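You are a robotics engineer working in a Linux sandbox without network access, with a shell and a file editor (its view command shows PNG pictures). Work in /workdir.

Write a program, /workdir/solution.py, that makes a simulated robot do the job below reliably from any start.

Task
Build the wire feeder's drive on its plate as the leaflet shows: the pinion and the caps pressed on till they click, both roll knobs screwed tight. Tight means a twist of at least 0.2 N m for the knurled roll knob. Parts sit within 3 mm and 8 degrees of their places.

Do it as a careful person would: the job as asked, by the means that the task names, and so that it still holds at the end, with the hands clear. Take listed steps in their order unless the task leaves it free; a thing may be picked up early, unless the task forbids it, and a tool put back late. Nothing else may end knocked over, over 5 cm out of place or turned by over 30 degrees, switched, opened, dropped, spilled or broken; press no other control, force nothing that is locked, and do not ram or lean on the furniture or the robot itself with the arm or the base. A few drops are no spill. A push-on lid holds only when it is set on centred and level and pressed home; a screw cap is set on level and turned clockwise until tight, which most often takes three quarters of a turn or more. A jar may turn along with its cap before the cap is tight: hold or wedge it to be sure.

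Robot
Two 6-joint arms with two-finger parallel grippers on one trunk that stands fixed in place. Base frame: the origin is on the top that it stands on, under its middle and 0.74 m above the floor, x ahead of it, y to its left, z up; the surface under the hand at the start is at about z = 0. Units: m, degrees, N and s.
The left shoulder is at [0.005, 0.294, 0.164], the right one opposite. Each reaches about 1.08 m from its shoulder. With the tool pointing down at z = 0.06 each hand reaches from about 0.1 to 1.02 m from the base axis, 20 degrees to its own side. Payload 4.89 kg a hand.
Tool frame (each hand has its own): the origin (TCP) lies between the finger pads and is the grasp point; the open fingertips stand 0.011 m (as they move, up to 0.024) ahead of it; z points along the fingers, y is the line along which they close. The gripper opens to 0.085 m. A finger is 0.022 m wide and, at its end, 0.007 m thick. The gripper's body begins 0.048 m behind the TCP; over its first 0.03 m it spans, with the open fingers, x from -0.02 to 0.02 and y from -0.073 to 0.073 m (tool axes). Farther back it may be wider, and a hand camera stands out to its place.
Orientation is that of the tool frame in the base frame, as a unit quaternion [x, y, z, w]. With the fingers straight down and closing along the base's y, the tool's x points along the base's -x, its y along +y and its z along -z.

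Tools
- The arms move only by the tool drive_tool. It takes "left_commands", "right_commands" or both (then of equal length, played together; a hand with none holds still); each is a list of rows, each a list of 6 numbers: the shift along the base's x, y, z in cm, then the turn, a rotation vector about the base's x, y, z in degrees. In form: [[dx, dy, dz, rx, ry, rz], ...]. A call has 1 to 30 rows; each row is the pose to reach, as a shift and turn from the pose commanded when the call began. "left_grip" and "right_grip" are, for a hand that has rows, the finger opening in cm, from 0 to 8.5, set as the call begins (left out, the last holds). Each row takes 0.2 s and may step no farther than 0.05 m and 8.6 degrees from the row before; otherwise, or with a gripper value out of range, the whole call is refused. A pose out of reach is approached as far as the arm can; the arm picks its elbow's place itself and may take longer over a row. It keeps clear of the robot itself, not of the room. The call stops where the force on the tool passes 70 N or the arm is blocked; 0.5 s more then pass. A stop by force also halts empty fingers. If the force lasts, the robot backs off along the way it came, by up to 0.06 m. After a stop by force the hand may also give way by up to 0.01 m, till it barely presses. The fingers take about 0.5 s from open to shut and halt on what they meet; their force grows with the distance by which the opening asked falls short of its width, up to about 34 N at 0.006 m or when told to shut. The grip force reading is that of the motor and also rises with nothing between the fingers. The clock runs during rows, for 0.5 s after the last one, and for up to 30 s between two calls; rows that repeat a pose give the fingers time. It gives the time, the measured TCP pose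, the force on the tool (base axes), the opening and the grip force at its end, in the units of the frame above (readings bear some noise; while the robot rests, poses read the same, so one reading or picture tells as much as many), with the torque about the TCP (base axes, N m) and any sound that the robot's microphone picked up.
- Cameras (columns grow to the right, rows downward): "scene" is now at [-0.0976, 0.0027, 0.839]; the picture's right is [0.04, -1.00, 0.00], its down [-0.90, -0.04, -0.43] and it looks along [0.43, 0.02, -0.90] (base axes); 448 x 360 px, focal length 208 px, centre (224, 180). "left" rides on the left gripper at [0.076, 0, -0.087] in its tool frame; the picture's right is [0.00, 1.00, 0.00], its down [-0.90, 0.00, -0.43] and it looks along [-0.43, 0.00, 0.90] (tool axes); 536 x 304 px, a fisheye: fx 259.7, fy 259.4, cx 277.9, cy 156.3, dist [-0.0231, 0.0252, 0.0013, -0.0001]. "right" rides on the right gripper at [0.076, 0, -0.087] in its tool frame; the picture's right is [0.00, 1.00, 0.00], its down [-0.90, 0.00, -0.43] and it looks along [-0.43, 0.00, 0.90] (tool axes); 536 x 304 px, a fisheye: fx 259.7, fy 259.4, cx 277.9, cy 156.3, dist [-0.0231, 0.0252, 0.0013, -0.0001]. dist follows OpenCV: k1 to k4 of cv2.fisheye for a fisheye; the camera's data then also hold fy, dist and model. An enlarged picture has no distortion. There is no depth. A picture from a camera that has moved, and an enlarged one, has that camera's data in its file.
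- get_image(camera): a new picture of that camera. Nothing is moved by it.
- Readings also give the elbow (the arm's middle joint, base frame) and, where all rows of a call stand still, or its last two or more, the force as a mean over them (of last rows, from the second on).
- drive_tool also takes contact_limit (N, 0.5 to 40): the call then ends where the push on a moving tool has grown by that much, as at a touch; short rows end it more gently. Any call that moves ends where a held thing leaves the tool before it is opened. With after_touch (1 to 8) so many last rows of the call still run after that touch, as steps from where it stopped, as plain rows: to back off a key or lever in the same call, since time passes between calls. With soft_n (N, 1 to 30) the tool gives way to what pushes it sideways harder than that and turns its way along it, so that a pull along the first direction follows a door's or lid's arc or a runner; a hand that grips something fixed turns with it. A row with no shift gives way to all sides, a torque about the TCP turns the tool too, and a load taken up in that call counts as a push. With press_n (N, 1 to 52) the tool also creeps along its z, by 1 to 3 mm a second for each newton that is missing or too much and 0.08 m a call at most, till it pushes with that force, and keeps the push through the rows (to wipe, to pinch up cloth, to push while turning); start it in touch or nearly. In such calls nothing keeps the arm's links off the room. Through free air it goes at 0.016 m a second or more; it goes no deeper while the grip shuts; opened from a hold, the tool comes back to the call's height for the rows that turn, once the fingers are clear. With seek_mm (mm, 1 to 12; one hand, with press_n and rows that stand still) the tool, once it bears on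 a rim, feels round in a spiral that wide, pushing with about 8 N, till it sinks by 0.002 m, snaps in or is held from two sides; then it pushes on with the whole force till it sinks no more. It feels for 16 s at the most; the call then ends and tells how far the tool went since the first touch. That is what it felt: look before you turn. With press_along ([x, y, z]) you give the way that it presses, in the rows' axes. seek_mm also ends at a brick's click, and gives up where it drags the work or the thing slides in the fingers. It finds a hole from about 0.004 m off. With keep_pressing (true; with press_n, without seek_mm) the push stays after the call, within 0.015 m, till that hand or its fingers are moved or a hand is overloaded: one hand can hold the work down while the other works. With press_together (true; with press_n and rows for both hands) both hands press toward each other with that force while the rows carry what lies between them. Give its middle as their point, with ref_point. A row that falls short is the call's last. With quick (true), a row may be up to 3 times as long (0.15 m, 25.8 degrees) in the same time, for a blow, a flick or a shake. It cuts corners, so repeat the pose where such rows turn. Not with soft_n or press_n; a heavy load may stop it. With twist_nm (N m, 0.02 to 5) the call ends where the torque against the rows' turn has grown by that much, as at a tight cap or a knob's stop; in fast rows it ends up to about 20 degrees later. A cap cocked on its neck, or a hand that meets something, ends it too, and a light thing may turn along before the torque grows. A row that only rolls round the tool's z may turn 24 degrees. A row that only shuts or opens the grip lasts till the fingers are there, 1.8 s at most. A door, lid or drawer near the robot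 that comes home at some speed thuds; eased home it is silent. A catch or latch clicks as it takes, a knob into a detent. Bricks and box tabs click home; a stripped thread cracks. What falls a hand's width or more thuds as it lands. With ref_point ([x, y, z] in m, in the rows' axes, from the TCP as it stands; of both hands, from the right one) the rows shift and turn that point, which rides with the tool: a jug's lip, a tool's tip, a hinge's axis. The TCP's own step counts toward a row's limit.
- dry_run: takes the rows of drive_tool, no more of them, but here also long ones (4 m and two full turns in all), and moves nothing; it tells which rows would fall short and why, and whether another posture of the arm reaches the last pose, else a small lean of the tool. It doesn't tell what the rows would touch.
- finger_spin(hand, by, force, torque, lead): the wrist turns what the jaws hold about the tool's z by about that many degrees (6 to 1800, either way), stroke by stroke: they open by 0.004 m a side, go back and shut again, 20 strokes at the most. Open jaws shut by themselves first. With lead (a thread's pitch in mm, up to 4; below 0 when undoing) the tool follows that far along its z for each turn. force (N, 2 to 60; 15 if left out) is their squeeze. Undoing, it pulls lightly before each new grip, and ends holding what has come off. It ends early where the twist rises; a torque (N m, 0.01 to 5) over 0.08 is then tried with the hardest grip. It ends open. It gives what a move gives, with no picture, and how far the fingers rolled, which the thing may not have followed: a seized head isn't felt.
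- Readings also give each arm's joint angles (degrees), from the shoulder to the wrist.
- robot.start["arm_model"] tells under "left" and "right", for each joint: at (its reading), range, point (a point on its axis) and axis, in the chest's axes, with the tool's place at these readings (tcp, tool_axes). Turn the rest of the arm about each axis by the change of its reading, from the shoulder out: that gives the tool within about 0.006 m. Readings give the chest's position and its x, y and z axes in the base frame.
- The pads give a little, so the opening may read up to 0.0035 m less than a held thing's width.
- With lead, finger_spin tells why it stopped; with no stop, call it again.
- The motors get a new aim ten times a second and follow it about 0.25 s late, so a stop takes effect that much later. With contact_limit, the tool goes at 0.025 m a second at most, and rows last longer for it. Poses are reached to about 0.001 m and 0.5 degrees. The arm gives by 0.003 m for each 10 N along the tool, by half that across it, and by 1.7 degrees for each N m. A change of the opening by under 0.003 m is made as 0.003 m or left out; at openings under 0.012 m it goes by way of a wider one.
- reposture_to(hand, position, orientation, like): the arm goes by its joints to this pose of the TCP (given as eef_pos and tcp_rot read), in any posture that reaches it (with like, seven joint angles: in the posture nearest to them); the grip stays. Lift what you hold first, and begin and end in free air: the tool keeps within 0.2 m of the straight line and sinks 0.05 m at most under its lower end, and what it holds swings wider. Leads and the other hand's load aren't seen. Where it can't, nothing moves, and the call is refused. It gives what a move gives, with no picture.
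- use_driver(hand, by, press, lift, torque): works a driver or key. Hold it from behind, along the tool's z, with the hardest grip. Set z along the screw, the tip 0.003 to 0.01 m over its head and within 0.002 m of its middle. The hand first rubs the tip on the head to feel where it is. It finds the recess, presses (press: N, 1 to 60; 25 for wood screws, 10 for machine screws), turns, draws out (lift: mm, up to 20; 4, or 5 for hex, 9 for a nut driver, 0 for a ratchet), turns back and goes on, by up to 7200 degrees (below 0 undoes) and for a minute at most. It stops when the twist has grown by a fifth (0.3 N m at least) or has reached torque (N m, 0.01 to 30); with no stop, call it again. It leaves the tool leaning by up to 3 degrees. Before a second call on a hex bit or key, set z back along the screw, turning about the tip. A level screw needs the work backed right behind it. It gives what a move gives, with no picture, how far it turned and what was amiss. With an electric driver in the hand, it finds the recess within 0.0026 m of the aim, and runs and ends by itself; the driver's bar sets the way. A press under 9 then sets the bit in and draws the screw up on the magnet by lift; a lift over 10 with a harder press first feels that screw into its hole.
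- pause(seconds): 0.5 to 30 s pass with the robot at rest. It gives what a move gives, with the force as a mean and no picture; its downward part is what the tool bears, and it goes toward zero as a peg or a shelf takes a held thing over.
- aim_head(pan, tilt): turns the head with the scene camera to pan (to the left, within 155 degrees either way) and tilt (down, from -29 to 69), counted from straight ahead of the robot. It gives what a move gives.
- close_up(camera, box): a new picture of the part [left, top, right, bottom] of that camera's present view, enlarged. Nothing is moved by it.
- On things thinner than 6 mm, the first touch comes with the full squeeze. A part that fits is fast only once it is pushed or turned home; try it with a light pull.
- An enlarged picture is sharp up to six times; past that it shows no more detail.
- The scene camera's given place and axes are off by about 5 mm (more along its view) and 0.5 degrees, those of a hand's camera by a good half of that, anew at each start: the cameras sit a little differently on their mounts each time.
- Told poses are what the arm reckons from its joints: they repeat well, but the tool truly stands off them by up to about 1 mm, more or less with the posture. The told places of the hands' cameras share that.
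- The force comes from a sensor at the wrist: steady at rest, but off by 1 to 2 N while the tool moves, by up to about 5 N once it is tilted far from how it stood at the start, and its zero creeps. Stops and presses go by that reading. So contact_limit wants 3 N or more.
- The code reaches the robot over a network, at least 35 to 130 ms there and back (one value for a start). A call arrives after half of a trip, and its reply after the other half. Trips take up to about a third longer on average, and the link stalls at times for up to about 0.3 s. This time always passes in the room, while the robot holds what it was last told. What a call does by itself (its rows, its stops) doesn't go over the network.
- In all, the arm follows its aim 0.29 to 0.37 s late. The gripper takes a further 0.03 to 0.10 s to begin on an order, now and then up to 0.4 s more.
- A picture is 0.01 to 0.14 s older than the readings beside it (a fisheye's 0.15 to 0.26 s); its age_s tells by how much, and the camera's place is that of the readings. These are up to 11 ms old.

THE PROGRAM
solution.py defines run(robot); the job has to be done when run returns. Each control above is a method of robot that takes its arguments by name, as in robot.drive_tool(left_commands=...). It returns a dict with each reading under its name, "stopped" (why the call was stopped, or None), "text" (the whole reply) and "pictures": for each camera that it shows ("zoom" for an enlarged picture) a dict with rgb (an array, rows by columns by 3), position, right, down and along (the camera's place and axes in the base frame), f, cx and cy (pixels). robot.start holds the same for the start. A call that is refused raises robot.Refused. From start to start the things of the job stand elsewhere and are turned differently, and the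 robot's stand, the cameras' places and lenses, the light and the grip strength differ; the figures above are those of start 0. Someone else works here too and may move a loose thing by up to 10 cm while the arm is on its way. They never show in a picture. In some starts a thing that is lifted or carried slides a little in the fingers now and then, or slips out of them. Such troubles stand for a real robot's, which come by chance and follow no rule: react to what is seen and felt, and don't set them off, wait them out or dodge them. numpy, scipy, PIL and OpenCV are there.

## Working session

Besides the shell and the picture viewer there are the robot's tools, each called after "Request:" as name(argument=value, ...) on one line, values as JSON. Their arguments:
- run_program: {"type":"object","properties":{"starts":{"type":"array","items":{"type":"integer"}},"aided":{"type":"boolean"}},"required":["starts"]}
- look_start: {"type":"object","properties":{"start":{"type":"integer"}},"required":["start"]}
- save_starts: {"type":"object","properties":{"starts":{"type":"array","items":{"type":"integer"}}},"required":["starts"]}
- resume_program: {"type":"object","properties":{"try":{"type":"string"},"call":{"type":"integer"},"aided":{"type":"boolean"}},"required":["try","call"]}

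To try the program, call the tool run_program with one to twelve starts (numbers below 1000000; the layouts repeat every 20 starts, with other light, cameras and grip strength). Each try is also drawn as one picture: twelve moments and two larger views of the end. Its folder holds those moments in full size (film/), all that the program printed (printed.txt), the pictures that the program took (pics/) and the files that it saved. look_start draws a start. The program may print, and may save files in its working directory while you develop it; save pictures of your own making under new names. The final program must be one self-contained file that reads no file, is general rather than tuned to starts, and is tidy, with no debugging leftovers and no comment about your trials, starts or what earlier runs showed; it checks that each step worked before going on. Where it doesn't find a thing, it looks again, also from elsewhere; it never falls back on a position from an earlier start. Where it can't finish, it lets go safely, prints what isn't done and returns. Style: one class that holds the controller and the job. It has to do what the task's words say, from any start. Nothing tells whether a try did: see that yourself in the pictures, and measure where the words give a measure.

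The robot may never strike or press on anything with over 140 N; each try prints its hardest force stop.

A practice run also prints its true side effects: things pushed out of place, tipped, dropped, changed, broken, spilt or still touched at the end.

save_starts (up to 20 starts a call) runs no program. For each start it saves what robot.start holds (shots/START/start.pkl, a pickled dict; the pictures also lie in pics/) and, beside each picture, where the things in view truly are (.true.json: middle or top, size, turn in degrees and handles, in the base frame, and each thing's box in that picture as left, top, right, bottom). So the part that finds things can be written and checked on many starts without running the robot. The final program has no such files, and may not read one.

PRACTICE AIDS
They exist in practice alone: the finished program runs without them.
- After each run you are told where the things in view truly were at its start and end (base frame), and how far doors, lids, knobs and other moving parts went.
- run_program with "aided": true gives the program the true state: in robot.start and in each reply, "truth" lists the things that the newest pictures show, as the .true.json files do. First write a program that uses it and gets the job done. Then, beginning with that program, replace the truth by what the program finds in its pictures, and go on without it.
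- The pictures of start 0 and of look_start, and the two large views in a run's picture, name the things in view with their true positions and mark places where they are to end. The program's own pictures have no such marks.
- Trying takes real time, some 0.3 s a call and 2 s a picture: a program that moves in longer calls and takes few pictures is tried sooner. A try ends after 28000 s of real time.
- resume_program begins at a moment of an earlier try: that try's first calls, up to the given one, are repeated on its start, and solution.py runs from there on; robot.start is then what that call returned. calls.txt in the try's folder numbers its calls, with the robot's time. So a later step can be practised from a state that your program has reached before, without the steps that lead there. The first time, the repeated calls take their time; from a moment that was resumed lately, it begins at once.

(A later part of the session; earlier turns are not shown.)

```bash
cd /workdir && sed -n 800,1220p main.py
```

```text
OTHER = {"left": "right", "right": "left"}
OPEN = 0.085
TRAVEL_HEIGHT = 0.165
UP = np.array([0, 0, 1.0, 0, 0])
HOVER = 0.045
PICK_GAP, TIGHT_GAP, RELEASE_GAP = 0.010, 0.005, 0.0035
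LEAN_LIMITS = (-65, 45)
KNOB_PITCH_MM, KNOB_TWIST = 1.25, 0.3
ATTEMPTS, REFITS = 12, 4
SHOULDER_HEIGHT, UPPER_ARM, FOREARM = 0.164, 0.425, 0.392


def stance(position, yaw, lean=0.0):
    """A tool pose as x, y, z, yaw and lean; lean tips the fingers about their closing line, away from the camera."""
    return np.r_[position, yaw, lean].astype(float)


def frame_of(target):
    return pose(target[:3], turn("z", target[3]) @ turn("y", 180 - target[4]))


def stance_of(tool, near_yaw):
    yaw = np.degrees(np.arctan2(-tool[0, 1], tool[1, 1]))
    return stance(tool[:3, 3], near_yaw + (yaw - near_yaw + 180) % 360 - 180,
                  np.degrees(np.arctan2(-tool[2, 0], -tool[2, 2])))


def lifted(target):
    """The stance, no lower than the empty hand travels."""
    return target + UP * max(0.0, TRAVEL_HEIGHT - target[2])


def divided(route, step, swing):
    """Stances along the route that lie no more than step (m) and swing (degrees) apart."""
    points = [route[0]]
    for target in route[1:]:
        change = target - points[-1]
        count = int(np.ceil(max(np.linalg.norm(change[:3]) / step, np.hypot(*change[3:]) / swing, 0.1)))
        points += list(np.linspace(points[-1], target, count + 1)[1:])
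    return np.array(points)


def righting(up):
    """The lean that brings a held part most nearly upright, given its up in the tool's axes, and the tilt left."""
    wanted = np.degrees(np.arctan2(-up[0], -up[2]))
    lean = np.clip((wanted + 190) % 360 - 190, *LEAN_LIMITS)
    return lean, np.degrees(np.arccos(np.clip(frame_of(stance((0, 0, 0), 0, lean))[2, :3] @ up, -1, 1)))


def check(condition, trouble):
    if not condition:
        raise RuntimeError(trouble)


class WireDriveBuilder:
    """Drives the robot and builds the wire drive."""

    def __init__(self, robot):
        self.robot = robot
        self.state = dict(robot.start)
        self.shoulder = {hand: np.array(robot.start["arm_model"][hand]["point"][0][:2]) for hand in SIDE}
        self.lens = {camera: view_of(picture) for camera, picture in robot.start["pictures"].items()}
        self.mount = {hand: inverse(self.tool(hand)) @ self.lens[hand].frame for hand in SIDE}
        self.mount_error = {hand: np.zeros(6) for hand in SIDE}
        self.scene_error = pose()
        self.hand = "left"
        self.sounds = []
        self.plate = {}
        self.leaflet = []
        self.loose = []
        self.fitted = []
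        self.to_fit = list(SEATS)
        self.held = None
        self.astray = None
        self.lost_at = np.array([0.2, 0])
        self.unseen = np.zeros((0, 3))
        self.eyes = []
        self.hints = []
        self.phantoms = []
        self.failed_grasps = []

    # Controller: every motion is made by the working hand while the other one is parked.

    def call(self, control, **arguments):
        reply = getattr(self.robot, control)(**arguments)
        self.state.update(reply)
        self.sounds.append(str(reply.get("heard") or ""))
        if self.held and self.opening() < 0.65 * self.held.width:
            self.held = None
            raise RuntimeError("it slipped out of the fingers")
        return reply

    def tool(self, hand=None):
        hand = hand or self.hand
        return pose(self.state[hand + "_eef_pos"], Rotation.from_quat(self.state[hand + "_tcp_rot"]).as_matrix())

    def opening(self):
        return self.state[self.hand + "_gripper_width"]

    def here(self):
        angles = self.state[self.hand + "_joint angles"]
        return stance_of(self.tool(), SIDE[self.hand] * (angles[-1] - angles[0]))

    def heading(self, position):
        """The yaw of the arm's plane, with the wrist at this position."""
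        dx, dy = position[:2] - self.shoulder[self.hand]
        return np.degrees(np.arctan2(dy, dx) + SIDE[self.hand] * np.arcsin(min(0.7, 0.134 / np.hypot(dx, dy))))

    def wrist(self, tool):
        """The middles of the three housings of the wrist, from the hand backward."""
        centre = moved(tool, (0, 0, -0.243))
        sideways = turn("z", self.heading(centre))[:, 1]
        inward = centre + 0.1 * unit(np.cross(sideways, tool[:3, 2]))
        return np.array([centre, inward, inward + 0.127 * SIDE[self.hand] * sideways])

    def stance_for(self, tool):
        return stance_of(tool, self.heading(moved(tool, (0, 0, -0.243))))

    def bench(self):
        """How far the bench stands to the side of the robot."""
        return self.plate[self.hand][:3, 3] * (0, 1, 0)

    def cramped(self, target, margin=0.0):
        """Whether the arm folds too tightly at this stance, swings out to the wall, or meets its own hand."""
        tool, foot = frame_of(target), np.r_[self.shoulder[self.hand], 0]
        centre, inward, _ = self.wrist(tool)
        plane = flat(*foot, self.heading(centre))
        out, _, up = moved(inverse(plane), inward) - (0, 0, SHOULDER_HEIGHT)
        span = np.hypot(out, up)
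        rise = np.arctan2(up, out) + np.arccos(min(1, (UPPER_ARM ** 2 + span ** 2 - FOREARM ** 2) / (2 * UPPER_ARM * span)))
        links = [(0, 0, 0), (0, 0, SHOULDER_HEIGHT), (0, -SIDE[self.hand] * 0.138, 0), UPPER_ARM * turn("y", -np.degrees(rise))[:, 0]]
        joints = moved(plane, np.cumsum(links, 0))
        limbs = np.linspace(joints[:-1], joints[1:], 12).reshape(-1, 3)
        return (span < 0.16 + margin or np.linalg.norm((centre - foot)[:2]) < 0.23 + margin or centre[0] < 0.1
                or foot[1] + (joints[3] - joints[2])[1] > self.bench()[1] + 0.6
                or cdist(moved(tool, hand_shape(round(OPEN / MM)).hull[::3]), limbs).min() < 0.096 + margin)

    def strain(self, target):
        """How far (degrees) the wrist is turned from its middle; endless where the arm cannot fold or turn so far."""
        turned = abs(target[3] - self.heading(moved(frame_of(target), (0, 0, -0.243))))
        return np.inf if turned > 168 or self.cramped(target) else turned

    def room(self, target, opening, obstacles):
        """The clearance that hand and wrist have at this stance."""
        tool = frame_of(target)
        return min(distance(moved(tool, hand_shape(round(opening / MM)).hull), obstacles, 0.008),
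                   distance(self.wrist(tool), obstacles, 0.063) - 0.055)

    def raised(self, target):
        """The stance, no lower than hand and load need to pass over the parts, the assembly and the leaflet."""
        tool = frame_of(target)
        points = [moved(tool, hand_shape(round(self.opening() / MM)).hull)]
        points += [self.wrist(tool) + (x, 0, -0.05) for x in (-0.04, 0.04)]
        points += [moved(tool @ self.held.relative, self.held.kind.corners)] if self.held else []
        points = np.vstack(points)
        floor = np.where(over_plate(self.plate[self.hand], points, 0.015), ASSEMBLY_HEIGHT + 0.01, 0.043)
        for _, leaflet in self.leaflet:
            x, y, _ = moved(inverse(leaflet), points).T
            floor = np.maximum(floor, (np.abs(x) < 0.235) * np.minimum(1.71 * (y + 0.015), 0.285))
        return target + UP * max(0.0, np.max(floor - points[:, 2]))

    def backed(self, target, height):
        """The stance that much higher; close to the arm's foot, which bars the way up, also that much farther out."""
        out = target[:2] - self.shoulder[self.hand]
        return target + height * np.r_[unit(out) * (np.linalg.norm(out) < 0.145), 1, 0, 0]

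    def eased(self, target):
        """The stance, as far ahead and inward as arm and hand need to pass the trunk and the wall."""
        ways = (target + (push * ahead, -SIDE[self.hand] * push * inward, 0, 0, 0)
                for push in np.arange(0, 0.3, 0.01) for ahead, inward in ((1, 0), (0.7, 0.7), (0, 1)))
        return next((way for way in ways if not self.cramped(way, 0.012) and self.room(way, OPEN, self.bounds()) > 0.007), target)

    def rows_to(self, targets):
        tool = self.tool()
        turns = Rotation.from_matrix([frame_of(target)[:3, :3] @ tool[:3, :3].T for target in targets])
        return np.hstack([(np.array(targets)[:, :3] - tool[:3, 3]) * 100, turns.as_rotvec(degrees=True)])

    def drive(self, rows, opening=None, **options):
        options[self.hand + "_commands"] = np.round(rows, 4).tolist()
        if opening is not None:
            options[self.hand + "_grip"] = float(np.clip(opening, 0, OPEN) * 100)
        return self.call("drive_tool", **options)

    def move(self, *route, opening=None, step=0.035, **options):
        """Moves through the stances; false if the hand was stopped or fell short."""
        points = list(divided([self.here(), *route], step, 7.5)[1:])
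        while points:
            batch, points = points[:22], points[22:]
            reply = self.drive(self.rows_to(batch + ([] if points else batch[-1:])), opening, **options)
            if reply["stopped"] or np.linalg.norm(self.here()[:3] - batch[-1][:3]) > 0.006:
                return False
        return True

    def travel(self, target, opening=None):
        """Goes to the stance over everything that stands in between."""
        corners = [self.here(), target] if self.held else [self.here(), lifted(self.here()), lifted(target), target]
        line, signs = divided(corners, 0.03, 7), (1, -SIDE[self.hand], 1, 1, 1)
        for cleared in (self.eased, self.raised):
            line += maximum_filter1d([(cleared(way) - way) * signs for way in line], 3, axis=0) * signs
        arrived = self.move(*line, target, opening=opening)
        almost = not self.state["stopped"] and np.linalg.norm(self.here()[:3] - target[:3]) < 0.03
        if not (arrived or almost and self.move(target)):
            self.unfold()
            raise RuntimeError("the hand was held up on its way")

    def unfold(self):
        """Gets the arm out of a tight spot: up, and then by its joints into a plain posture."""
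        self.move(self.here() + UP * max(0.03, 0.28 - self.here()[2]), contact_limit=20)
        self.call("reposture_to", hand=self.hand, position=(self.bench() + (0.36, SIDE[self.hand] * 0.2, 0.33)).tolist(),
                  orientation=[0, 1, 0, 0], like=[30, 0, 0, 90, 90, 90, 30])

    def settle(self, target):
        for _ in range(3):
            error = np.abs(self.here() - target)
            if np.all(error < (0.2 * MM, 0.2 * MM, 0.8 * MM, 0.3, 0.3)):
                break
            self.move(target)

    def feel_down(self, target):
        """Goes down to the stance till something is touched; gives how far above it the hand stopped."""
        self.move(target - UP * MM, step=0.003, contact_limit=6)
        return self.here()[2] - target[2]

    def press(self, force, **options):
        self.drive(np.zeros((8, 6)), press_n=force, press_along=[0, 0, -1], **options)

        self.drive(np.zeros((3, 6)), opening)

    def reaches(self, *targets):
        """Whether the arm can take up these stances in turn, well clear of the leaflet."""
        route = [self.here()]
        for target in targets:
            above = self.backed(target, HOVER)
            if self.cramped(above) or min(self.room(way, OPEN, self.leaflet) for way in (above, lifted(above))) < 0.007:
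                return False
            route += [*map(self.eased, divided([lifted(route[-1]), lifted(above)], 0.2, 45)), above, target]
        rows = self.rows_to(route[1:])
        for before, row in zip(rows[:-1, 3:], rows[1:, 3:]):
            row[:] = min((row + laps * unit(row) for laps in (-360, 0, 360)), key=lambda way: np.linalg.norm(way - before))
        return "every row is in reach" in self.robot.dry_run(**{self.hand + "_commands": rows.tolist()})["text"]

    def park(self):
        place = stance((0.40, SIDE[self.hand] * 0.42, 0.33), 0)
        if np.linalg.norm(self.here()[:3] - place[:3]) > 0.01:
            (self.travel if self.plate else self.move)(place)

    def work_with(self, hand):
        if hand != self.hand:
            self.park()
            self.hand = hand

    def nearer_hand(self, point):
        return min(SIDE, key=lambda hand: np.linalg.norm(point[:2] - self.shoulder[hand]) - 0.1 * (hand == self.hand))

    # Seeing

    def close_up(self, point, size):
        """An enlarged picture from the hand's camera that shows about size (m) round the point."""
        lens, error = self.lens[self.hand], self.mount_error[self.hand]
        camera = nudged(self.tool() @ self.mount[self.hand], error)
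        height, width = lens.rgb.shape[:2]
        half = int(np.clip(lens.focal[0] * np.arctan(size / 2 / np.linalg.norm(point - camera[:3, 3])),
                           width / 12, height / 2))
        u, v = np.clip(pixels(lens, point, camera), half, (width - half, height - half)).astype(int).tolist()
        reply = self.robot.close_up(camera=self.hand, box=[u - half, v - half, u + half, v + half])
        view = view_of(reply["pictures"]["zoom"])
        view.told, view.frame = view.frame, nudged(view.frame, error)
        view.robot = [(hand_shape(round(self.opening() / MM)), self.tool())]
        return view

    def scene_view(self, centre, half_x, half_y):
        """An enlarged picture of a level rectangle from the head's camera."""
        lens = self.lens["scene"]
        size = np.array(lens.rgb.shape[1::-1])
        corners = pixels(lens, [np.add(centre, (x, y, 0)) for x in (-half_x, half_x) for y in (-half_y, half_y)])
        half = min(0.5, np.max(np.ptp(corners, axis=0) / size) / 2) * size
        middle = np.clip((corners.min(0) + corners.max(0)) / 2, half, size - half)
        reply = self.robot.close_up(camera="scene", box=np.r_[middle - half, middle + half].astype(int).tolist())
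        view = view_of(reply["pictures"]["zoom"])
        view.frame = self.scene_error @ view.frame
        for hand, side in SIDE.items():
            arm = flat(*self.shoulder[hand], 0, -side * self.state[hand + "_joint angles"][0])
            view.robot.append((upper_arm_shape(side, moved(inverse(arm), self.state[hand + "_elbow"])[::2] / MM), arm))
        return view

    def facing(self, point, yaw, lean, range_):
        """The stance from which the hand's camera looks straight at the point from that far."""
        camera = frame_of(stance((0, 0, 0), yaw, lean)) @ self.mount[self.hand]
        return stance(point - camera[:3, 2] * range_ - camera[:3, 3], yaw, lean)

    def fitted_bodies(self, but=None):
        return [(seat.kind.body, self.plate[self.hand] @ seat.frame) for seat in self.fitted if seat is not but]

    def assembly(self, but=None):
        return [(PLATE, self.plate[self.hand]), (PLATE_STAND, self.plate[self.hand])] + self.fitted_bodies(but)

    def bounds(self):
        return [(MAST, pose()), (WALL, pose(self.bench()))] + [(ARM_FOOT, flat(*foot, 0)) for foot in self.shoulder.values()]

    def fixtures(self):
        return self.assembly() + self.bounds() + self.leaflet

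    def obstacles(self, but=None):
        return self.fixtures() + [(TABLE, pose())] + [(part.kind.body, part.frame) for part in self.loose if part is not but]

    def find_fixtures(self):
        """Finds the plate and the leaflet, and how the cameras truly sit."""
        for hand in SIDE:
            self.hand = hand
            self.park()
        for tilt, reach, half in ((None, 0.16, 0.3), (64, 0.24, 0.36), (56, 0.3, 0.45)):
            if tilt:
                self.call("aim_head", pan=0, tilt=tilt)
                self.lens["scene"] = view_of(self.robot.get_image(camera="scene")["pictures"]["scene"])
            seen, quality = find_plate(self.scene_view((0.42, 0, 0.08), 0.27, half), reach)
            if quality > 0.35:
                break
        check(quality > 0.35, "the plate was not found")
        self.plate = {hand: seen for hand in SIDE}
        for hand in SIDE:
            self.work_with(hand)
            self.calibrate(self.plate[OTHER[hand]])
        self.park()
        plate = self.plate[self.hand]
        self.scene_error = plate @ inverse(seen)
        self.leaflet = [(LEAFLET_STAND, find_leaflet(self.scene_view(moved(plate, (0, 0.24, 0.05)), 0.2, 0.38), plate))]

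    def calibrate(self, plate):
        """Finds the plate as this arm reckons it and the true seat of its camera, from several sides."""
        views, matches = [], []
        for yaw, lean, range_ in ((0, -22, 0.25), (50, 0, 0.23), (-30, 18, 0.21), (-110, 0, 0.23)):
            self.travel(self.facing(plate[:3, 3], yaw * SIDE[self.hand], lean, range_), OPEN)
            view = self.close_up(plate[:3, 3], 0.22)
            frame, quality = fit_plate(view, plate)
            if quality > 0.42:
                plate = plate if views else flat(*frame[:2, 3], PLATE_HEIGHT, yaw_of(frame))
                views.append(view)
                matches.append(find_edges(view, PLATE, frame, 0.7 * MM))
        check(len(views) > 1, "the hand's camera does not see the plate")

        def residuals(values):
            frame, mount, sways = nudged(plate, values[:6]), values[6:12], values[12:].reshape(-1, 6)
            return np.concatenate([misfit(match, frame, nudged(nudged(view.told, mount), sway))
                                   for match, view, sway in zip(matches, views, sways)])

        spread = np.r_[0.01, 0.01, 0.002, 0.002, 0.002, 0.05, 0.004, 0.004, 0.008, [0.008] * 3,
                       ([0.0002] * 3 + [0.0004] * 3) * len(views)]
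        values, weights = np.zeros(len(spread)), np.concatenate([match.weight for match in matches])
        for noise in (3, 1, 0.3, 0.15):
            values = solve(residuals, weights, values, spread, noise * MM)
        self.plate[self.hand], self.mount_error[self.hand] = nudged(plate, values[:6]), values[6:12]

    def observe(self, view):
        """Brings the list of loose parts up to date with a view; gives the view with its guesses at the part that is astray."""
        view, assembly = coarser(view, landing(view, view.centre, 0), 0.8 * MM), self.assembly()
        view.in_sight = bench_pixels(view, self.bench()) & ~grown(silhouette(view, self.bounds() + self.leaflet), 1)
        view.bench = view.in_sight & ~grown(silhouette(view, assembly), 1)
        if view.bench.sum() < 500:
            return None
        view.labels, view.outlines = colour_labels(view), outline_masks(view, assembly)
        upright = list(spot_standing(view, self.fixtures()))
        fallen = list(spot_fallen(view, assembly, self.astray)) if self.astray else []
        view.guesses = sorted((part for part in upright + fallen if part.kind is self.astray), key=lambda part: -part.score)
        for part in view.guesses:
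            part.score -= 0.12 * sum(close_to(part, point, 0.02) for point in self.phantoms)
        for part in fallen:
            part.score -= 0.1
        likely = [part for part in upright + fallen if part.score > (0.23 if part.kind is self.astray else 0.42)]
        likely = distinct(sorted(likely, key=lambda part: -part.score), view.frame[:3, 3])
        found = [part for part in likely if part.score > 0.42]
        self.hints += likely[len(found):]
        uncovered = view.bench & ~silhouette(view, [(part.kind.body, part.frame) for part in found if not standing(part)])
        hidden_parts = [part for part in self.loose
                        if shown(view, view.bench if part.kind is self.astray else uncovered, part.kind, part.frame) < 0.97]
        self.loose = distinct(sorted(found + hidden_parts, key=lambda part: -part.score - 0.2 * any(part is new for new in found)))
        self.unseen = self.unseen[~on_mask(view, ~grown(~view.bench, 22), self.unseen)]
        return view

    def look_at(self, point, along=(0, 0, 0)):
        """Looks round a point with the nearer hand's camera, from a fresh side from which little of it is hidden."""
        self.work_with(self.nearer_hand(point))
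        point = np.r_[point[:2], (PLATE_HEIGHT + 0.02) * over_plate(self.plate[self.hand], point, -0.004)]
        patch = point + np.vstack([ring((0, 0, 2), radius, count=12) for radius in (20, 40)]) * MM
        outward = np.degrees(np.arctan2(*(point[:2] - self.shoulder[self.hand])[::-1]))
        fixtures, choices = self.fixtures(), []
        for yaw, lean in product(range(-160, 161, 40), (12, 0, -12, -28, -45)):
            target = self.facing(point, outward + yaw, lean, 0.29)
            if np.isfinite(self.strain(target)):
                eye = (frame_of(target) @ self.mount[self.hand])[:3, 3]
                stale = sum(np.exp(-np.sum((eye - earlier) ** 2) / 0.09 ** 2) for earlier in self.eyes[-3:])
                cost = hidden(patch, eye, fixtures).mean() + 0.4 * stale - abs(unit(eye - point) @ along)
                choices.append((cost + abs(yaw) / 2000 + abs(lean + 12) / 1000, target, eye))
        for _, target, eye in sorted(choices, key=lambda choice: choice[0])[:25]:
            if self.room(target, OPEN, fixtures) > 0.007 and self.reaches(target):
                self.eyes.append(eye)
                self.travel(target, OPEN)
                return self.observe(self.close_up(point, 0.28))
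        return None

    def survey(self, enough):
        """Looks over the bench from the head, then with the hands where that is hidden, till enough is found."""
        spots, fixtures = np.mgrid[0.04:0.67:0.02, -0.56:0.57:0.02, 0:1].reshape(3, -1).T + self.bench(), self.fixtures()
        tiles = np.mgrid[0.22:0.5:0.25, -0.42:0.5:0.28, 0:1].reshape(3, -1).T + self.bench()
        self.unseen = spots = spots[[distance([spot + (0, 0, 0.01)], fixtures) > 0.012 for spot in spots]]
        self.park()
        for tile in sorted(tiles, key=lambda tile: np.linalg.norm(tile[:2] - self.lost_at)):
            if not enough():
                self.observe(self.scene_view(tile, 0.15, 0.17))
        for _ in range(2):
            for x in (-0.05, 0.05):
                if self.astray and not enough():
                    self.look_at(moved(self.plate[self.hand], (x, 0, 0)))
            for _ in range(4):
                if self.hints and not enough():
                    self.examine(middle_of(max(self.hints, key=lambda hint: hint.score)))
            for _ in range(16):
                if len(self.unseen) and not enough():
                    gaps = np.linalg.norm(self.unseen[:, None] - self.unseen, axis=2)
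                    best = np.argmax(np.sum(gaps < 0.09, 1) / (0.3 + np.linalg.norm(self.unseen[:, :2] - self.lost_at, axis=1)) ** 2)
                    spot, self.unseen = self.unseen[best], self.unseen[gaps[best] > 0.05]
```

```bash
cd /workdir && sed -n 1220,1640p main.py
```

```text
                    spot, self.unseen = self.unseen[best], self.unseen[gaps[best] > 0.05]
                    self.look_at(spot)
            self.unseen = spots

    def known(self, part_kind):
        return [part for part in self.loose if part.kind is part_kind]

    def accounted_for(self, part_kind):
        return len(self.known(part_kind)) >= sum(seat.kind is part_kind for seat in self.to_fit)

    def forget(self, part):
        self.loose = [other for other in self.loose if other is not part]

    def examine(self, point):
        """Looks from two sides for the part that is astray; gives it as it lies, or None if it is not near the point."""
        views, obstacles = [self.look_at(point), self.look_at(point)], self.fixtures() + [(TABLE, pose())]
        poses = [triangulate(pair, guess, obstacles) for pair in ([views, views[::-1]] if all(views) else [])
                 for guess in [guess for guess in pair[0].guesses if close_to(guess, point, 0.035)][:6]]
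        part = max((found for found in poses if found.score > 0.35), key=lambda found: found.score, default=None)
        if part and part.kind is CENTRE:
            self.tell_up(part)
        self.loose = [other for other in self.loose if not (other.kind is self.astray and close_to(other, point, 0.035))]
        self.hints = [hint for hint in self.hints if not close_to(hint, point, 0.035)]
        if part is None:
            self.phantoms.append(point)
        else:
            part.frame = flat(*part.frame[:2, 3], 0, yaw_of(part.frame)) if standing(part) else part.frame
            self.loose = distinct([part] + self.loose)
        return part

    def tell_up(self, guide):
        """Only the bore in its end faces shows which way up the square centre guide lies."""
        contrasts = np.zeros(len(QUARTER_TURNS))
        for way in guide.frame @ QUARTER_TURNS:
            if contrasts.max() < 0.25 and self.look_at(middle_of(guide), way[:3, 0]):
                view = self.close_up(middle_of(guide), 0.08)
                frame, _ = locate(view, CENTRE, guide.frame, 0.004, (2, 2, 0.5, 2, 2, 2))
                contrasts += [bore_contrast(view, turned) for turned in frame @ QUARTER_TURNS]
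        guide.frame = guide.frame @ QUARTER_TURNS[contrasts.argmax()]

    def confirm(self, part_kind, point):
        """Looks for a standing part where it was last seen; gives it, or None if it is not there any more."""
        for _ in range(2):
            view = self.look_at(point)
            part = min(self.known(part_kind), key=lambda part: np.linalg.norm(middle_of(part) - point), default=None)
            if view and part and close_to(part, point, 0.12):
                return part
        return None

    def find(self, part_kind):
        """The part of this kind that is to be taken next, freshly seen from near."""
        for _ in range(10):
            if not (self.accounted_for(part_kind) if self.astray else self.known(part_kind)):
                self.astray = part_kind
                self.survey(lambda: self.accounted_for(part_kind))
            if not self.known(part_kind):
                break
            point = middle_of(min(self.known(part_kind), key=lambda part: np.linalg.norm(middle_of(part) - self.here()[:3])
                                  if standing(part) else -part.score))
            if part := self.examine(point) if self.astray else self.confirm(part_kind, point):
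                return part
        raise LookupError(f"no {part_kind.name} is to be seen")

    # Planning

    def clearance(self, grasp, part):
        """The room that the hand has on its way down to a grasp and while it shuts."""
        others, least = self.obstacles(but=part), np.inf
        everything, opening = others + [(part.kind.body, part.frame)], grasp.hold.width + grasp.gap
        for height, width, obstacles in ((0, opening, everything), (0, grasp.hold.width, [(TABLE, pose())]),
                                         (0.012, opening, everything), (HOVER, OPEN, others)):
            if least > -MM:
                least = min(least, self.room(self.backed(grasp.stance, height), width, obstacles))
        return least

    def upright_grasps(self, part):
        """The ways to take a standing part from straight above, best first."""
        grasps = []
        for rank, hold in enumerate(part.kind.grips):
            point = moved(part.frame, hold.tips) + (0, 0, tip_reach(hold.width))
            for yaw in range(0, 360, 10) if hold.closing is None else yaw_of(part.frame) + hold.closing + np.array([-90, 90]):
                target = self.stance_for(frame_of(stance(point, yaw)))
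                grasp = Record(hold=hold, stance=target, gap=PICK_GAP, relative=inverse(frame_of(target)) @ part.frame)
                if np.isfinite(self.strain(target)) and (clear := self.clearance(grasp, part)) > MM:
                    grasp.merit = min(clear / MM, 4) - 2 * rank - self.strain(target) / 100 - self.misgiving(target)
                    grasps.append(grasp)
        return sorted(grasps, key=lambda grasp: -grasp.merit)

    def any_grasps(self, part):
        """The ways to take a part however it lies; those by which it can be set upright have the most merit."""
        up = part.frame[:3, 2]
        for rank, hold in enumerate(part.kind.grips):
            line = up if hold.closing is None else part.frame[:3, :3] @ turn("z", hold.closing)[:, 0]
            for yaw in np.degrees(np.arctan2(line[1], line[0])) + np.arange(0, 360, 10):
                skew = np.degrees(np.arcsin(min(1, abs(line @ turn("z", yaw)[:, 1]))))
                skew = skew if hold.closing is None else 90 - skew
                for lean in (0, 15, -15, 28, -28, 37, -40, 45, -50, -60) if skew < 45 else ():
                    tool = frame_of(stance(moved(part.frame, hold.centre), yaw, lean)) @ pose((0, 0, -tip_reach(hold.width)))
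                    target, (final_lean, tilt) = self.stance_for(tool), righting(up @ tool[:3, :3])
                    merit = -(rank + skew / 8 + 10 * (skew > 25) + tilt / 8 + 4 * (tilt > 12)
                              + (lean ** 2 + final_lean ** 2) / 1800 + self.strain(target) / 100 + self.misgiving(target))
                    for aside, depth in product((0, 6, -6), (8, 5, 2.5, -3, -7)) if np.isfinite(merit) else ():
                        place = moved(tool, (aside * MM, 0, depth * MM))
                        pinched = place + tool[:3, 2] * (tip_reach(hold.width) - 0.004)
                        if depth > 0 or hold.closing is not None and distance([pinched], [(part.kind.body, part.frame)]) < 0:
                            for gap in (PICK_GAP, TIGHT_GAP):
                                yield Record(hold=hold, gap=gap, stance=np.r_[place, target[3:]],
                                             merit=merit + depth / 5 - 8 * (depth < 0) - abs(aside) / 6 - (gap < PICK_GAP))

    def misgiving(self, target):
        """Counts against a grasp that is like one that has failed."""
        return 1.5 * sum(np.all(np.abs(target - failed) < (0.02, 0.02, 0.02, 25, 12)) for failed in self.failed_grasps)

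    def placings(self, grasp, goals, obstacles):
        """The ways to bring a part, held by this grasp, to one of the goal poses, best first."""
        ways = []
        for goal in goals:
            target = self.stance_for(goal @ inverse(grasp.relative))
            if np.isfinite(self.strain(target)):
                clear = self.room(target, grasp.hold.width + RELEASE_GAP, obstacles)
                ways.append(Record(goal=goal, stance=target, clear=clear, merit=2 * min(clear / MM, 3) - self.strain(target) / 100))
        return sorted(ways, key=lambda way: -way.merit)

    def seatings(self, grasp, seat):
        goals = spun(self.plate[self.hand] @ seat.frame, np.arange(0, 360, seat.kind.symmetry or 2))
        return self.placings(grasp, goals, self.fixtures())

    def plan_fitting(self, part, seat):
        """An upright grasp that also suits the seat; None if there is none."""
        grasps = self.upright_grasps(part) if standing(part) else []
        plans = [(grasp, way) for grasp in (grasps if part.kind.symmetry else grasps[:3])
                 for way in self.seatings(grasp, seat)[:2] if way.clear > -0.3 * MM]
        return next((grasp for grasp, way in sorted(plans, key=lambda plan: -plan[0].merit - plan[1].merit)[:6]
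                     if self.reaches(grasp.stance, way.stance)), None)

    def plan_moving(self, part):
        """The best grasp, leaning if need be, by which a part can be put in a better place; None if there is none."""
        best, out_of_reach = None, set()
        for grasp in sorted(self.any_grasps(part), key=lambda grasp: -grasp.merit):
            attitude = tuple(grasp.stance[3:])
            if best and grasp.merit < best.merit:
                break
            if attitude not in out_of_reach and (clear := self.clearance(grasp, part)) > -MM:
                grasp.merit -= 0.4 * max(0.0, 4 - clear / MM) + 4 * max(0.0, 1.5 - clear / MM)
                if best is None or grasp.merit > best.merit:
                    if self.reaches(grasp.stance):
                        best = grasp
                    else:
                        out_of_reach.add(attitude)
        return best

    def spare_place(self):
        """How to set the held part down, as upright as may be, on a clear patch of the bench well within reach."""
        held, obstacles = self.held, self.obstacles()
        things = [body for body in obstacles if body[0] is not TABLE]
        foot = np.r_[self.shoulder[self.hand], 0]
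        spots = [moved(flat(*foot, -SIDE[self.hand] * angle), (radius, 0, 0))
                 for radius in np.arange(0.3, 0.51, 0.02) for angle in range(-12, 80, 4)]
        spots.sort(key=lambda spot: 0.03 * np.linalg.norm(spot - self.here()[:3]) - 0.25 * min(0.4, np.linalg.norm(spot - foot))
                   - distance([spot + (0, 0, 0.008)], things, 0.08))
        for share, spot in product((1, 0.8, 0.5), spots[:12]):
            tool = frame_of(stance((0, 0, 0), 0, share * righting(held.relative[:3, 2])[0]))
            frame = tool @ held.relative
            lowest = min(moved(frame, held.kind.corners)[:, 2].min(), moved(tool, hand_shape(round(self.opening() / MM)).hull)[:, 2].min())
            goal = pose(spot - np.r_[moved(frame, held.kind.middle)[:2], lowest]) @ frame
            for way in self.placings(held, spun(goal, np.arange(0, 360, 20), held.kind.middle), obstacles)[:3]:
                if way.clear > 0 and self.reaches(way.stance):
                    return way
        raise RuntimeError("there is no room to set it down")

    # The job

    def pick(self, part, grasp):
        part_kind, hold, upright = part.kind, grasp.hold, standing(part)
        self.travel(self.backed(grasp.stance, HOVER), OPEN)
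        view = self.close_up(middle_of(part), 2 * part_kind.radius + 0.04)
        frame, quality = locate(view, part_kind, part.frame, 0.009, (3, 3, 0.3, 0, 0, 4) if upright else (3, 3, 0.5, 3, 3, 4),
                                self.fixtures(), pose(middle_of(part)))
        self.forget(part)
        self.eyes.clear()
        self.failed_grasps.append(grasp.stance)
        check(quality > 0.35, "it is no longer where it was seen")
        turned = yaw_of(frame @ inverse(part.frame)) if part_kind.symmetry else 0
        target = grasp.stance + np.r_[moved(frame, hold.centre) - moved(part.frame, hold.centre), turned, 0]
        self.move(self.backed(target, 0.034), opening=hold.width + grasp.gap)
        if self.feel_down(target + UP * MM) > 2 * MM:
            self.move(self.backed(self.here(), HOVER))
            raise RuntimeError("something is in the fingers' way")
        self.set_grip(0)
        if abs(self.opening() - hold.width) > (0.005 if upright else 0.6 * hold.width):
            self.release()
            raise RuntimeError("it is not in the fingers")
        self.held = Record(kind=part_kind, hold=hold, width=self.opening(), quality=0.0, relative=inverse(self.tool()) @ frame)
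        if not self.move(self.backed(self.here(), HOVER), **({} if upright else {"contact_limit": 15})):
            self.release()
            raise RuntimeError("it is caught on something")
        self.failed_grasps.pop()
        self.hints, self.phantoms = [], []

    def release(self, gap=RELEASE_GAP):
        self.held = None
        self.set_grip(self.opening() + gap)
        self.move(self.backed(self.here(), HOVER))

    def set_aside(self):
        """Sets the held part down on a clear patch of the bench."""
        way = self.spare_place()
        self.travel(self.raised(way.stance))
        self.feel_down(way.stance - UP * 0.005)
        self.loose.append(Record(kind=self.held.kind, frame=way.goal, score=0.0))
        self.release(PICK_GAP)

    def put_down(self):
        """Sets what is still held down where the hand is."""
        if self.held:
            self.feel_down(self.here() * (1 - UP))
            self.release()

    def let_go(self):
        """Leaves the hand empty and clear."""
        if self.held:
            self.move(self.raised(self.here()), contact_limit=15)
            self.set_aside()
        self.set_grip(self.opening() + RELEASE_GAP)
        self.move(self.raised(self.here()))

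    def fetch(self, seat):
        """Takes a part for the seat, first setting it up in the open if it cannot be taken the right way."""
        for _ in range(6):
            part = self.find(seat.kind)
            self.work_with(self.nearer_hand(middle_of(part)))
            if grasp := self.plan_fitting(part, seat):
                return self.pick(part, grasp)
            if not (grasp := self.plan_moving(part)):
                self.work_with(OTHER[self.hand])
                grasp = self.plan_moving(part)
            self.forget(part)
            check(grasp, "the fingers cannot get at it")
            self.pick(part, grasp)
            self.set_aside()
        raise RuntimeError("it could not be taken in a grip that suits its place")

    def aim(self, goal):
        """Sees the held part and the plate in one picture; gives the stance that has the part at the goal."""
        held, tool = self.held, self.tool()
        basis = tool @ pose(moved(held.relative, held.hold.centre))
        frame, play = tool @ held.relative, 2.5
        if held.hold.closing is not None:
            askew = (yaw_of(frame) - self.here()[3] + 45) % 90 - 45
            frame, play = spun(frame, [-askew], held.hold.centre)[0], 0.2
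        view = self.close_up(moved(frame, held.kind.middle), 0.1)
        frame, quality = locate(view, held.kind, frame, 0.009, (0.15, 1, 3, 0.3, 0.7, play), (), basis, tool[:3, 1:3].T)
        check(quality > max(0.35, 0.7 * held.quality), "it has shifted in the fingers")
        sunk, sight = (tool @ held.relative - frame)[2, 3], basis[:3, 3] - view.frame[:3, 3]
        if sunk < 2.8 * MM:
            # Along the line of sight the picture tells little: short of a plain slide, the part has kept its height.
            frame = pose(sight * sunk / sight[2]) @ frame
        held.relative, held.quality = inverse(tool) @ frame, quality
        if not held.kind.symmetry:
            goal = flat(*goal[:3, 3], yaw_of(frame))
        return stance_of(self.plate_shift(view, held.kind, frame) @ goal @ inverse(held.relative), self.here()[3])

    def plate_shift(self, view, part_kind, frame):
        """What takes the plate from where the arm reckons it to where a view shows it, past a part with this pose."""
        plate = self.plate[self.hand]
        seen, _ = fit([view], PLATE, plate, (0.7, 0.7, 0.4, 0.05, 0.05, 0.15), (1.2, 0.8, 0.6),
                      [(part_kind.body, frame)] + self.fitted_bodies())
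        return seen @ inverse(plate)

    def insert(self, seat):
        """Lowers the held part on to its pin or into its pocket; gives its pose there and the stance for that."""
        ways = self.seatings(self.held, seat)
        way = next((way for way in ways[:6] if way.clear > -1.5 * MM and self.reaches(way.stance)), None)
        check(way, "its place cannot be reached in this grip")
        home, above = way.stance, UP * (seat.entry + 0.006)
        slack = {None: 2.0, "press": 4.0, "screw": 9.5}[seat.kind.fastening] * MM
        self.travel(self.raised(home + above))
        for feeling in ({}, {"seek_mm": 3}, {"seek_mm": 5}):
            self.move(home + above + UP * 0.004, contact_limit=6)
            home = self.aim(way.goal)
            self.settle(home + above)
            high, before = self.feel_down(home), np.inf
            while slack < high < before - MM:
                self.press(10, **feeling)
                high, before, feeling = self.here()[2] - home[2], high, {}
            if high <= slack:
                return way.goal, home
            self.move(self.here() + UP * (above[2] - high))
        raise RuntimeError("it does not go on to its place")

    def clicked(self):
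        return any("snap" in sound or "click" in sound for sound in self.sounds)

    def push(self, seat, force):
        """Pushes a part down with the shut fingertips."""
        top = moved(self.plate[self.hand] @ seat.frame, (0, 0, seat.kind.corners[:, 2].max()))
        target = stance(top + (0, 0, tip_reach(0)), self.here()[3])
        self.travel(target + UP * (seat.entry + 0.01), 0)
        self.feel_down(target - UP * 0.003)
        self.press(force)
        self.move(self.here() + UP * 0.02)

    def press_on(self, seat):
        self.press(30)
        self.release()
        for force in (40, 50):
            if not self.clicked():
                self.push(seat, force)
        check(self.clicked(), "it did not click")

    def screw_on(self, home):
        self.press(5)
        self.held = None
        for _ in range(5):
            reply = self.call("finger_spin", hand=self.hand, by=720, force=20, torque=KNOB_TWIST, lead=KNOB_PITCH_MM)
            tight = "twist" in (reply["stopped"] or "")
            if tight:
                break
            if self.here()[2] < home[2]:
                self.move(self.here() + UP * (home[2] - self.here()[2]))
        self.move(self.here() + UP * HOVER)
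        check(tight, "it did not get tight")

    def seated(self, seat, goal):
        """Looks whether a part sits at the goal."""
        view = self.close_up(moved(goal, seat.kind.middle), 2 * seat.kind.radius + 0.06)
        shift = self.plate_shift(view, seat.kind, goal)
        others = [(body, shift @ frame) for body, frame in self.assembly(but=seat)]
        spread, axes = (0.5, 0.5, 2, 1, 1, 1 if seat.kind.symmetry else 4), np.array([view.frame[:3, 0], UP[:3]])
        frame, quality = locate(view, seat.kind, shift @ goal, 0, spread, others, axes=axes)
        return quality > 0.5 and np.linalg.norm((frame - shift @ goal)[:3, 3]) < 2.8 * MM

    def feel_seated(self, hold, home):
        """Takes hold of a part at its seat once more and bears down on it."""
        self.travel(home + UP * HOVER, hold.width + RELEASE_GAP)
        there = self.feel_down(home + UP * MM) < 2 * MM
        if there:
            self.set_grip(0)
            there = abs(self.opening() - hold.width) < 0.002
        if there:
            self.press(15)
            there = self.here()[2] - home[2] < 0.003
        self.release()
        check(there, "it does not sit at its place")

    def install(self, seat):
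        self.fetch(seat)
        hold = self.held.hold
        self.sounds.clear()
        goal, home = self.insert(seat)
        if seat.kind.fastening == "press":
            self.press_on(seat)
        elif seat.kind.fastening == "screw":
            self.screw_on(home)
        else:
            self.release()
        self.move(lifted(self.here()), opening=OPEN)
        if not self.seated(seat, goal):
            self.feel_seated(hold, home)
        self.to_fit.remove(seat)
        self.fitted.append(seat)

    def inspect(self):
        """Looks at the parts that only sit in a pocket; one that has been knocked out is to be fitted anew."""
        self.astray, intact = None, True
        for seat in [seat for seat in self.fitted if seat.kind in POCKETED]:
            place = moved(self.plate[self.hand], seat.frame[:3, 3])
            if not any(self.look_at(place) and self.seated(seat, self.plate[self.hand] @ seat.frame) for _ in range(3)):
                print(f"{seat.name}: it has left its pocket")
                self.fitted.remove(seat)
                self.to_fit.insert(0, seat)
                intact = False
        return intact

    def recover(self, part_kind):
        """After a step that went wrong: empties the hand, and looks for the part if it has gone astray."""
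        place = moved(self.tool(), (0, 0, 0.02))
        self.let_go()
        if not self.accounted_for(part_kind):
            self.astray, self.lost_at = part_kind, place[:2]
            self.look_at(place)

    def complete(self, seat):
        """Fits a part, trying again after whatever goes wrong; then looks whether that has done any harm."""
        if self.astray is not seat.kind:
            self.astray = None
        for attempt in range(ATTEMPTS):
            try:
                if attempt:
                    self.recover(seat.kind)
                if seat in self.to_fit:
                    self.install(seat)
                if attempt or not self.to_fit:
                    self.inspect()
                return
            except (RuntimeError, self.robot.Refused) as trouble:
                print(f"{seat.name}: {trouble}")
            except LookupError:
                if self.inspect():
                    raise
        raise LookupError(f"the {seat.name} could not be fitted")

    def build(self):
        try:
            self.find_fixtures()
            self.survey(lambda: all(self.accounted_for(part_kind) for part_kind in KINDS))
            for _ in range(len(SEATS) + REFITS):
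                if self.to_fit:
                    self.complete(self.to_fit[0])
        except (LookupError, RuntimeError, self.robot.Refused) as trouble:
            print(f"Stopped: {trouble}")
        for step in (self.let_go, self.put_down, self.park) if self.held else (self.park,):
            with suppress(RuntimeError, self.robot.Refused):
                step()
        print("Not done: " + ", ".join(seat.name for seat in self.to_fit) if self.to_fit else "The wire drive is built.")


def run(robot):
    WireDriveBuilder(robot).build()
```

```bash
cd /workdir && ls -t tmp/*.py | head -8 && cat $(ls -t tmp/*.py | head -1) && cat src/trace.py
```

```text
tmp/coil.py
tmp/e.py
tmp/glare.py
tmp/nook2.py
tmp/nook.py
tmp/seated.py
tmp/fall3.py
tmp/groove.py
from lib import *
import re,collections
def cases():
    for f in sorted(glob.glob('runs/0*_start*/log.txt')):
        run=os.path.dirname(f)
        for l in open(f):
            m=re.search(r'locate (pick|seated|aim) o(\d+) q ([\d.]+) .* tilt ([\d.]+) truth \(\[(.*?)\], (\d+)',l)
            if m and float(m[3])>0.6 and max(abs(float(x)) for x in m[5].split(','))<5 and os.path.exists(f'{run}/v{int(m[2]):03d}.pkl'):
                d=pickle.load(open(f'{run}/v{int(m[2]):03d}.pkl','rb'))
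                if isinstance(d,dict) and d.get('kind')=='spring tensioner':
                    v=d['view']; v.rgb=cv2.imdecode(v.rgb,1); yield run,int(m[2]),m[1],int(m[6]),float(m[4]),v,d['out']
if __name__=='__main__':
    TH=np.radians(np.arange(-180,180,6)); Y=np.arange(-26,-10,0.1); acc=collections.defaultdict(lambda:[0,0]); out=[]
    for run,n,tag,tt,tilt,v,fr in cases():
        c=pixels(v,moved(fr,SPRING.middle)).astype(int); out.append((run,n,tag,tt,tilt,v,fr))
        if tt not in (0,180): continue
        N=np.stack([np.sin(TH),0*TH,np.cos(TH)],1); P=(N[:,None]*4.6+np.stack([0*Y,Y,0*Y+11.9],1)[None])*MM
        eye=unit(moved(inverse(fr),v.frame[:3,3])-P.mean((0,1))); w=np.clip(N@eye-0.45,0,1)[:,None]*(tag!='aim')
        g=sample(toned(v,0.8),pixels(v,moved(fr,P))).mean(2); g=g-g[:,30:130].mean(1,keepdims=True)
        k=(tt,abs(eye[1])>0.3,eye[1]>0); acc[k][0]=acc[k][0]+g*w; acc[k][1]=acc[k][1]+w
    pickle.dump(out,open('tmp/coil.pkl','wb')); print(len(out),collections.Counter((o[2],o[3]) for o in out))
    ims=[]
    for k in sorted(acc):
        a=acc[k][0]/(acc[k][1]+0.02); im=cv2.resize(np.clip(128+a*400,0,255).astype(np.uint8),(320,360)); cv2.putText(im,str((k[0],int(k[1]),int(k[2]))),(2,12),0,0.45,255); ims.append(im)
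    ims+=[ims[0]*0]*(8-len(ims)); cv2.imwrite('tmp/a.png',np.vstack([np.hstack(ims[:4]),np.hstack(ims[4:])]))


# ---- development trace
import os, pickle, time, sys, traceback
T0 = time.time(); B = []; COUNT = [0]; TRUTH = [[]]
NAMES = {PINION.name: 'motor pinion', GEAR.name: 'roll gear', INLET.name: 'inlet wire guide', CENTRE.name: 'centre wire guide',
         OUTLET.name: 'outlet wire guide', FEED_ROLL.name: 'grooved feed roll', PRESSURE_ROLL.name: 'plain pressure roll', KNOB.name: 'knurled roll knob'}
LOG = open('log.txt', 'w', buffering=1)
def log(*a):
    print('%6.1f %5d' % (B[0].state['time_s'], time.time() - T0), *a, file=LOG)
def r1(v, k=1000): return (np.array(v) * k).round(1).tolist()
def overlay(view, items, tag):
    im = np.ascontiguousarray(view.rgb[..., ::-1]).copy()
    for body, frame, others, text in items:
        for u, v in pixels(view, moved(frame, body.points[contour(view, body, frame, others)])):
            cv2.circle(im, (int(round(u * 8)), int(round(v * 8))), 7, (0, 0, 255), -1, cv2.LINE_AA, 3)
        if text: cv2.putText(im, text, tuple(int(x) for x in np.clip(pixels(view, frame[:3, 3]), -999, 9999)), 0, 0.5, (255, 0, 255))
    COUNT[0] += 1; cv2.imwrite('o%03d_%s.jpg' % (COUNT[0], tag), im, [1, 80]); return COUNT[0]
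def keep(view, n, **more):
    b = B[0]
    pickle.dump(dict(view=Record(frame=view.frame, focal=view.focal, centre=view.centre, lens=None, rgb=cv2.imencode('.png', view.rgb)[1], robot=view.robot, cache={}),
                     tool=b.tool(), opening=b.opening(), plate=b.plate[b.hand], hand=b.hand, fitted=len(b.fitted), leaflet=b.leaflet and b.leaflet[0][1], truth=TRUTH[0], **more), open('v%03d.pkl' % n, 'wb'))
def tilt_of(f): return round(float(np.degrees(np.arccos(np.clip(f[2, 2], -1, 1)))), 1)
def against(k, frame):
    m = moved(frame, k.middle); ts = [t for t in TRUTH[0] if t['name'] == NAMES.get(k.name, k.name)]
    t = min(ts, key=lambda t: np.linalg.norm(t['centre'] - m), default=None)
    return t and (r1(t['centre'] - m), t['tilt'], k.symmetry and round((t['yaw'] - yaw_of(frame) + 180) % 360 - 180, 1))
def ptext(p): return p and (p.kind.name, r1(middle_of(p)), 'tilt', tilt_of(p.frame), 'score', round(float(p.score), 2), 'truth', against(p.kind, p.frame))
_locate = locate
def locate(view, k, frame, reach, spread, others=(), *a, **kw):
    out, q = _locate(view, k, frame, reach, spread, others, *a, **kw)
    tag = sys._getframe(1).f_code.co_name
    n = overlay(view, [(k.looks[-1], out, others, '')], tag)
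    keep(view, n, kind=k.name, start=frame, out=out)
    log('    locate', tag, 'o%d' % n, 'q %.2f' % q, 'shift', r1(out[:3, 3] - frame[:3, 3]), 'yaw %.1f' % yaw_of(out @ inverse(frame)), 'tilt', tilt_of(out), 'truth', against(k, out))
    return out, q
def traced(name, show):
    inner = getattr(WireDriveBuilder, name)
    def outer(self, *a, **k):
        t = time.process_time()
        try: out = inner(self, *a, **k)
        except Exception as e:
            log('  !!', name, type(e).__name__, e); raise
        text = show(self, out, *a, **k)
        if text is not None: log(' ', name, text, *(['cpu %.1f' % (time.process_time() - t)] if time.process_time() - t > 1.5 else []))
        return out
    setattr(WireDriveBuilder, name, outer)
def show_call(s, out, control, **k):
    st = (out.get('stopped') or ''); st = '' if 'changed by as much' in st else st
    if st or 'as far as the arm can' in out['text'] or out.get('heard') or control == 'finger_spin' or 'press_n' in k:
        return control, k.get('press_n'), 'SHORT' * ('as far as the arm can' in out['text']) + st[:150], out.get('heard'), out.get('fingers rolled'), r1(s.here()[:3]), s.state[s.hand + '_ft_force'], s.opening()
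def show_observe(s, out, view):
    items = [(p.kind.body, p.frame, (), '%s %.2f' % (p.kind.name[:6], p.score)) for p in s.loose if inside(view, pixels(view, p.frame[:3, 3]))]
    n = overlay(view, items, 'observe'); keep(view, n, astray=s.astray and s.astray.name)
    bad = [ptext(p) for p in s.loose if inside(view, pixels(view, p.frame[:3, 3])) and p.kind is not PIVOT_CAP and
           (not (t := against(p.kind, p.frame)) or np.linalg.norm(t[0]) > 8 or t[2] and abs(t[2]) % (p.kind.symmetry - 10) > 10)]
    return 'o%d' % n, len(s.loose), 'guesses', [round(float(g.score), 2) for g in (out.guesses if out else [])[:4]], *(['ODD', bad] if bad else [])
def sx(t): return r1(t[:3]) + r1(t[3:], 1)
for name, show in dict(call=show_call, observe=show_observe,
        calibrate=lambda s, o, p: (s.hand, r1(s.plate[s.hand][:3, 3]), round(yaw_of(s.plate[s.hand]), 2), r1(s.mount_error[s.hand][:3])),
        find_fixtures=lambda s, o: ('leaflet', r1(s.leaflet[0][1][:3, 3]), round(yaw_of(s.leaflet[0][1]), 1)),
        survey=lambda s, o, *a: (len(s.loose), [k.name for k in KINDS if not s.accounted_for(k)]),
        look_at=lambda s, o, p, *a: (s.hand, r1(p), sx(s.here()), o is not None),
        tell_up=lambda s, o, p: ptext(p), examine=lambda s, o, *a: ptext(o) or 'none', confirm=lambda s, o, *a: None if o else 'none', find=lambda s, o, k: ptext(o), recover=lambda s, o, k: '',
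        plan_fitting=lambda s, o, p, seat: o and (sx(o.stance), round(o.merit, 1), o.hold.width) or 'none',
        plan_moving=lambda s, o, p: o and (sx(o.stance), round(o.merit, 1), o.hold.width, o.gap) or 'none',
        spare_place=lambda s, o: (sx(o.stance), tilt_of(o.goal)),
        pick=lambda s, o, p, g: s.opening(), set_aside=lambda s, o: sx(s.here()),
        feel_down=lambda s, o, t: (r1(o), s.opening()), aim=lambda s, o, g: (sx(o), r1(s.room(o, s.held.hold.width + RELEASE_GAP, s.fixtures()))),
        insert=lambda s, o, *a: None, inspect=lambda s, o: o, seated=lambda s, o, *a: o, feel_seated=lambda s, o, *a: 'ok', push=lambda s, o, *a: '', let_go=lambda s, o: '', travel=lambda s, o, *a: None,
        reaches=lambda s, o, *a: None if o else ('NO', [sx(t) for t in a])).items():
    traced(name, show)
_complete = WireDriveBuilder.complete
def complete(self, seat):
    n = [i for i, x in enumerate(SEATS) if x is seat][0]
    if LAST is not None and n >= LAST: raise LookupError('practice limit')
    self.call('pause', seconds=0.5)
    log('SEAT', n, seat.name)
    pickle.dump(dict(hand=self.hand, plate=self.plate, mount_error=self.mount_error, mount=self.mount, scene_error=self.scene_error, shoulder=self.shoulder, lens=self.lens,
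                     leaflet=self.leaflet[0][1], loose=[(p.kind.name, p.frame, p.score) for p in self.loose], n=n), open('seat%02d.pkl' % n, 'wb'))
    if n in KNOCK:
        # practice of the inspection: the program itself takes a fitted part out and drops it
        victim = SEATS[KNOCK.pop(n)]; fitted = self.fitted; self.fitted = [x for x in fitted if x is not victim]
        part = Record(kind=victim.kind, frame=self.plate[self.hand] @ victim.frame); grasps = self.upright_grasps(part)
        if grasps:
            g = grasps[0]; self.travel(g.stance + UP * HOVER, g.hold.width + RELEASE_GAP); self.move(g.stance); self.set_grip(0)
            rng = np.random.default_rng(int(abs(self.plate['left'][0, 3]) * 1e7) + n)
            self.move(g.stance + UP * 0.03); self.move(g.stance + (*rng.uniform(-0.02, 0.02, 2), 0.03, rng.uniform(-25, 25), 0)); self.set_grip(OPEN); self.move(lifted(self.here()))
            log('STAGED KNOCK', victim.name)
        self.fitted = fitted; self.inspect(); return
    try: _complete(self, seat)
    except LookupError as e:
        if not DROPS: raise
        log('GAVE UP', seat.name, e); print('gave up', seat.name); self.let_go(); self.to_fit.remove(seat)
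WireDriveBuilder.complete = complete
_insert = WireDriveBuilder.insert; STAGED = set()
def insert(self, seat):
    # practice of the recovery: the program itself opens the fingers on the way
    n = SEATS.index(seat)
    if n in DROPS and n not in STAGED:
        STAGED.add(n); rng = np.random.default_rng(int(abs(self.plate['left'][0, 3]) * 1e7) + n)
        ways = self.seatings(self.held, seat); a, b = self.here(), self.raised(ways[0].stance + UP * (seat.entry + 0.006))
        share = rng.uniform(*DROPS[n]); way = self.raised(self.eased(a + (b - a) * share))
        self.travel(way); log('STAGED DROP', seat.name, round(share, 2), sx(way))
        held, self.held = self.held, None
        self.drive([[0, 0, 0, 0, 0, 0]] * 4, self.opening() + 0.012); self.set_grip(0); self.held = held; self.set_grip(0)
    return _insert(self, seat)
WireDriveBuilder.insert = insert
def run(robot):
    close_up = robot.close_up
    def wrapped(**k):
        r = close_up(**k); TRUTH[0] = r.get('truth') or []; return r
    robot.close_up = wrapped
    if RESUME:
        now = dict(robot.start); robot.start = pickle.load(open('/workdir/shots/0/start.pkl', 'rb'))
    if DROPS: globals()['ATTEMPTS'] = 5
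    b = WireDriveBuilder(robot); B.append(b)
    if RESUME:
        d = pickle.load(open(RESUME, 'rb')); b.state.update(now); n = d.pop('n'); b.fitted = SEATS[:n]; b.to_fit = SEATS[n:]; b.leaflet = [(LEAFLET_STAND, d.pop('leaflet'))]
        b.loose = [Record(kind=[k for k in KINDS if k.name == n][0], frame=f, score=sc) for n, f, sc in d.pop('loose')]
        b.__dict__.update(d); b.find_fixtures = lambda: None
        survey = b.survey
        def once(e): b.survey = survey
        b.survey = once
    try: b.build()
    except Exception: log(traceback.format_exc()); raise
    log('END')
```

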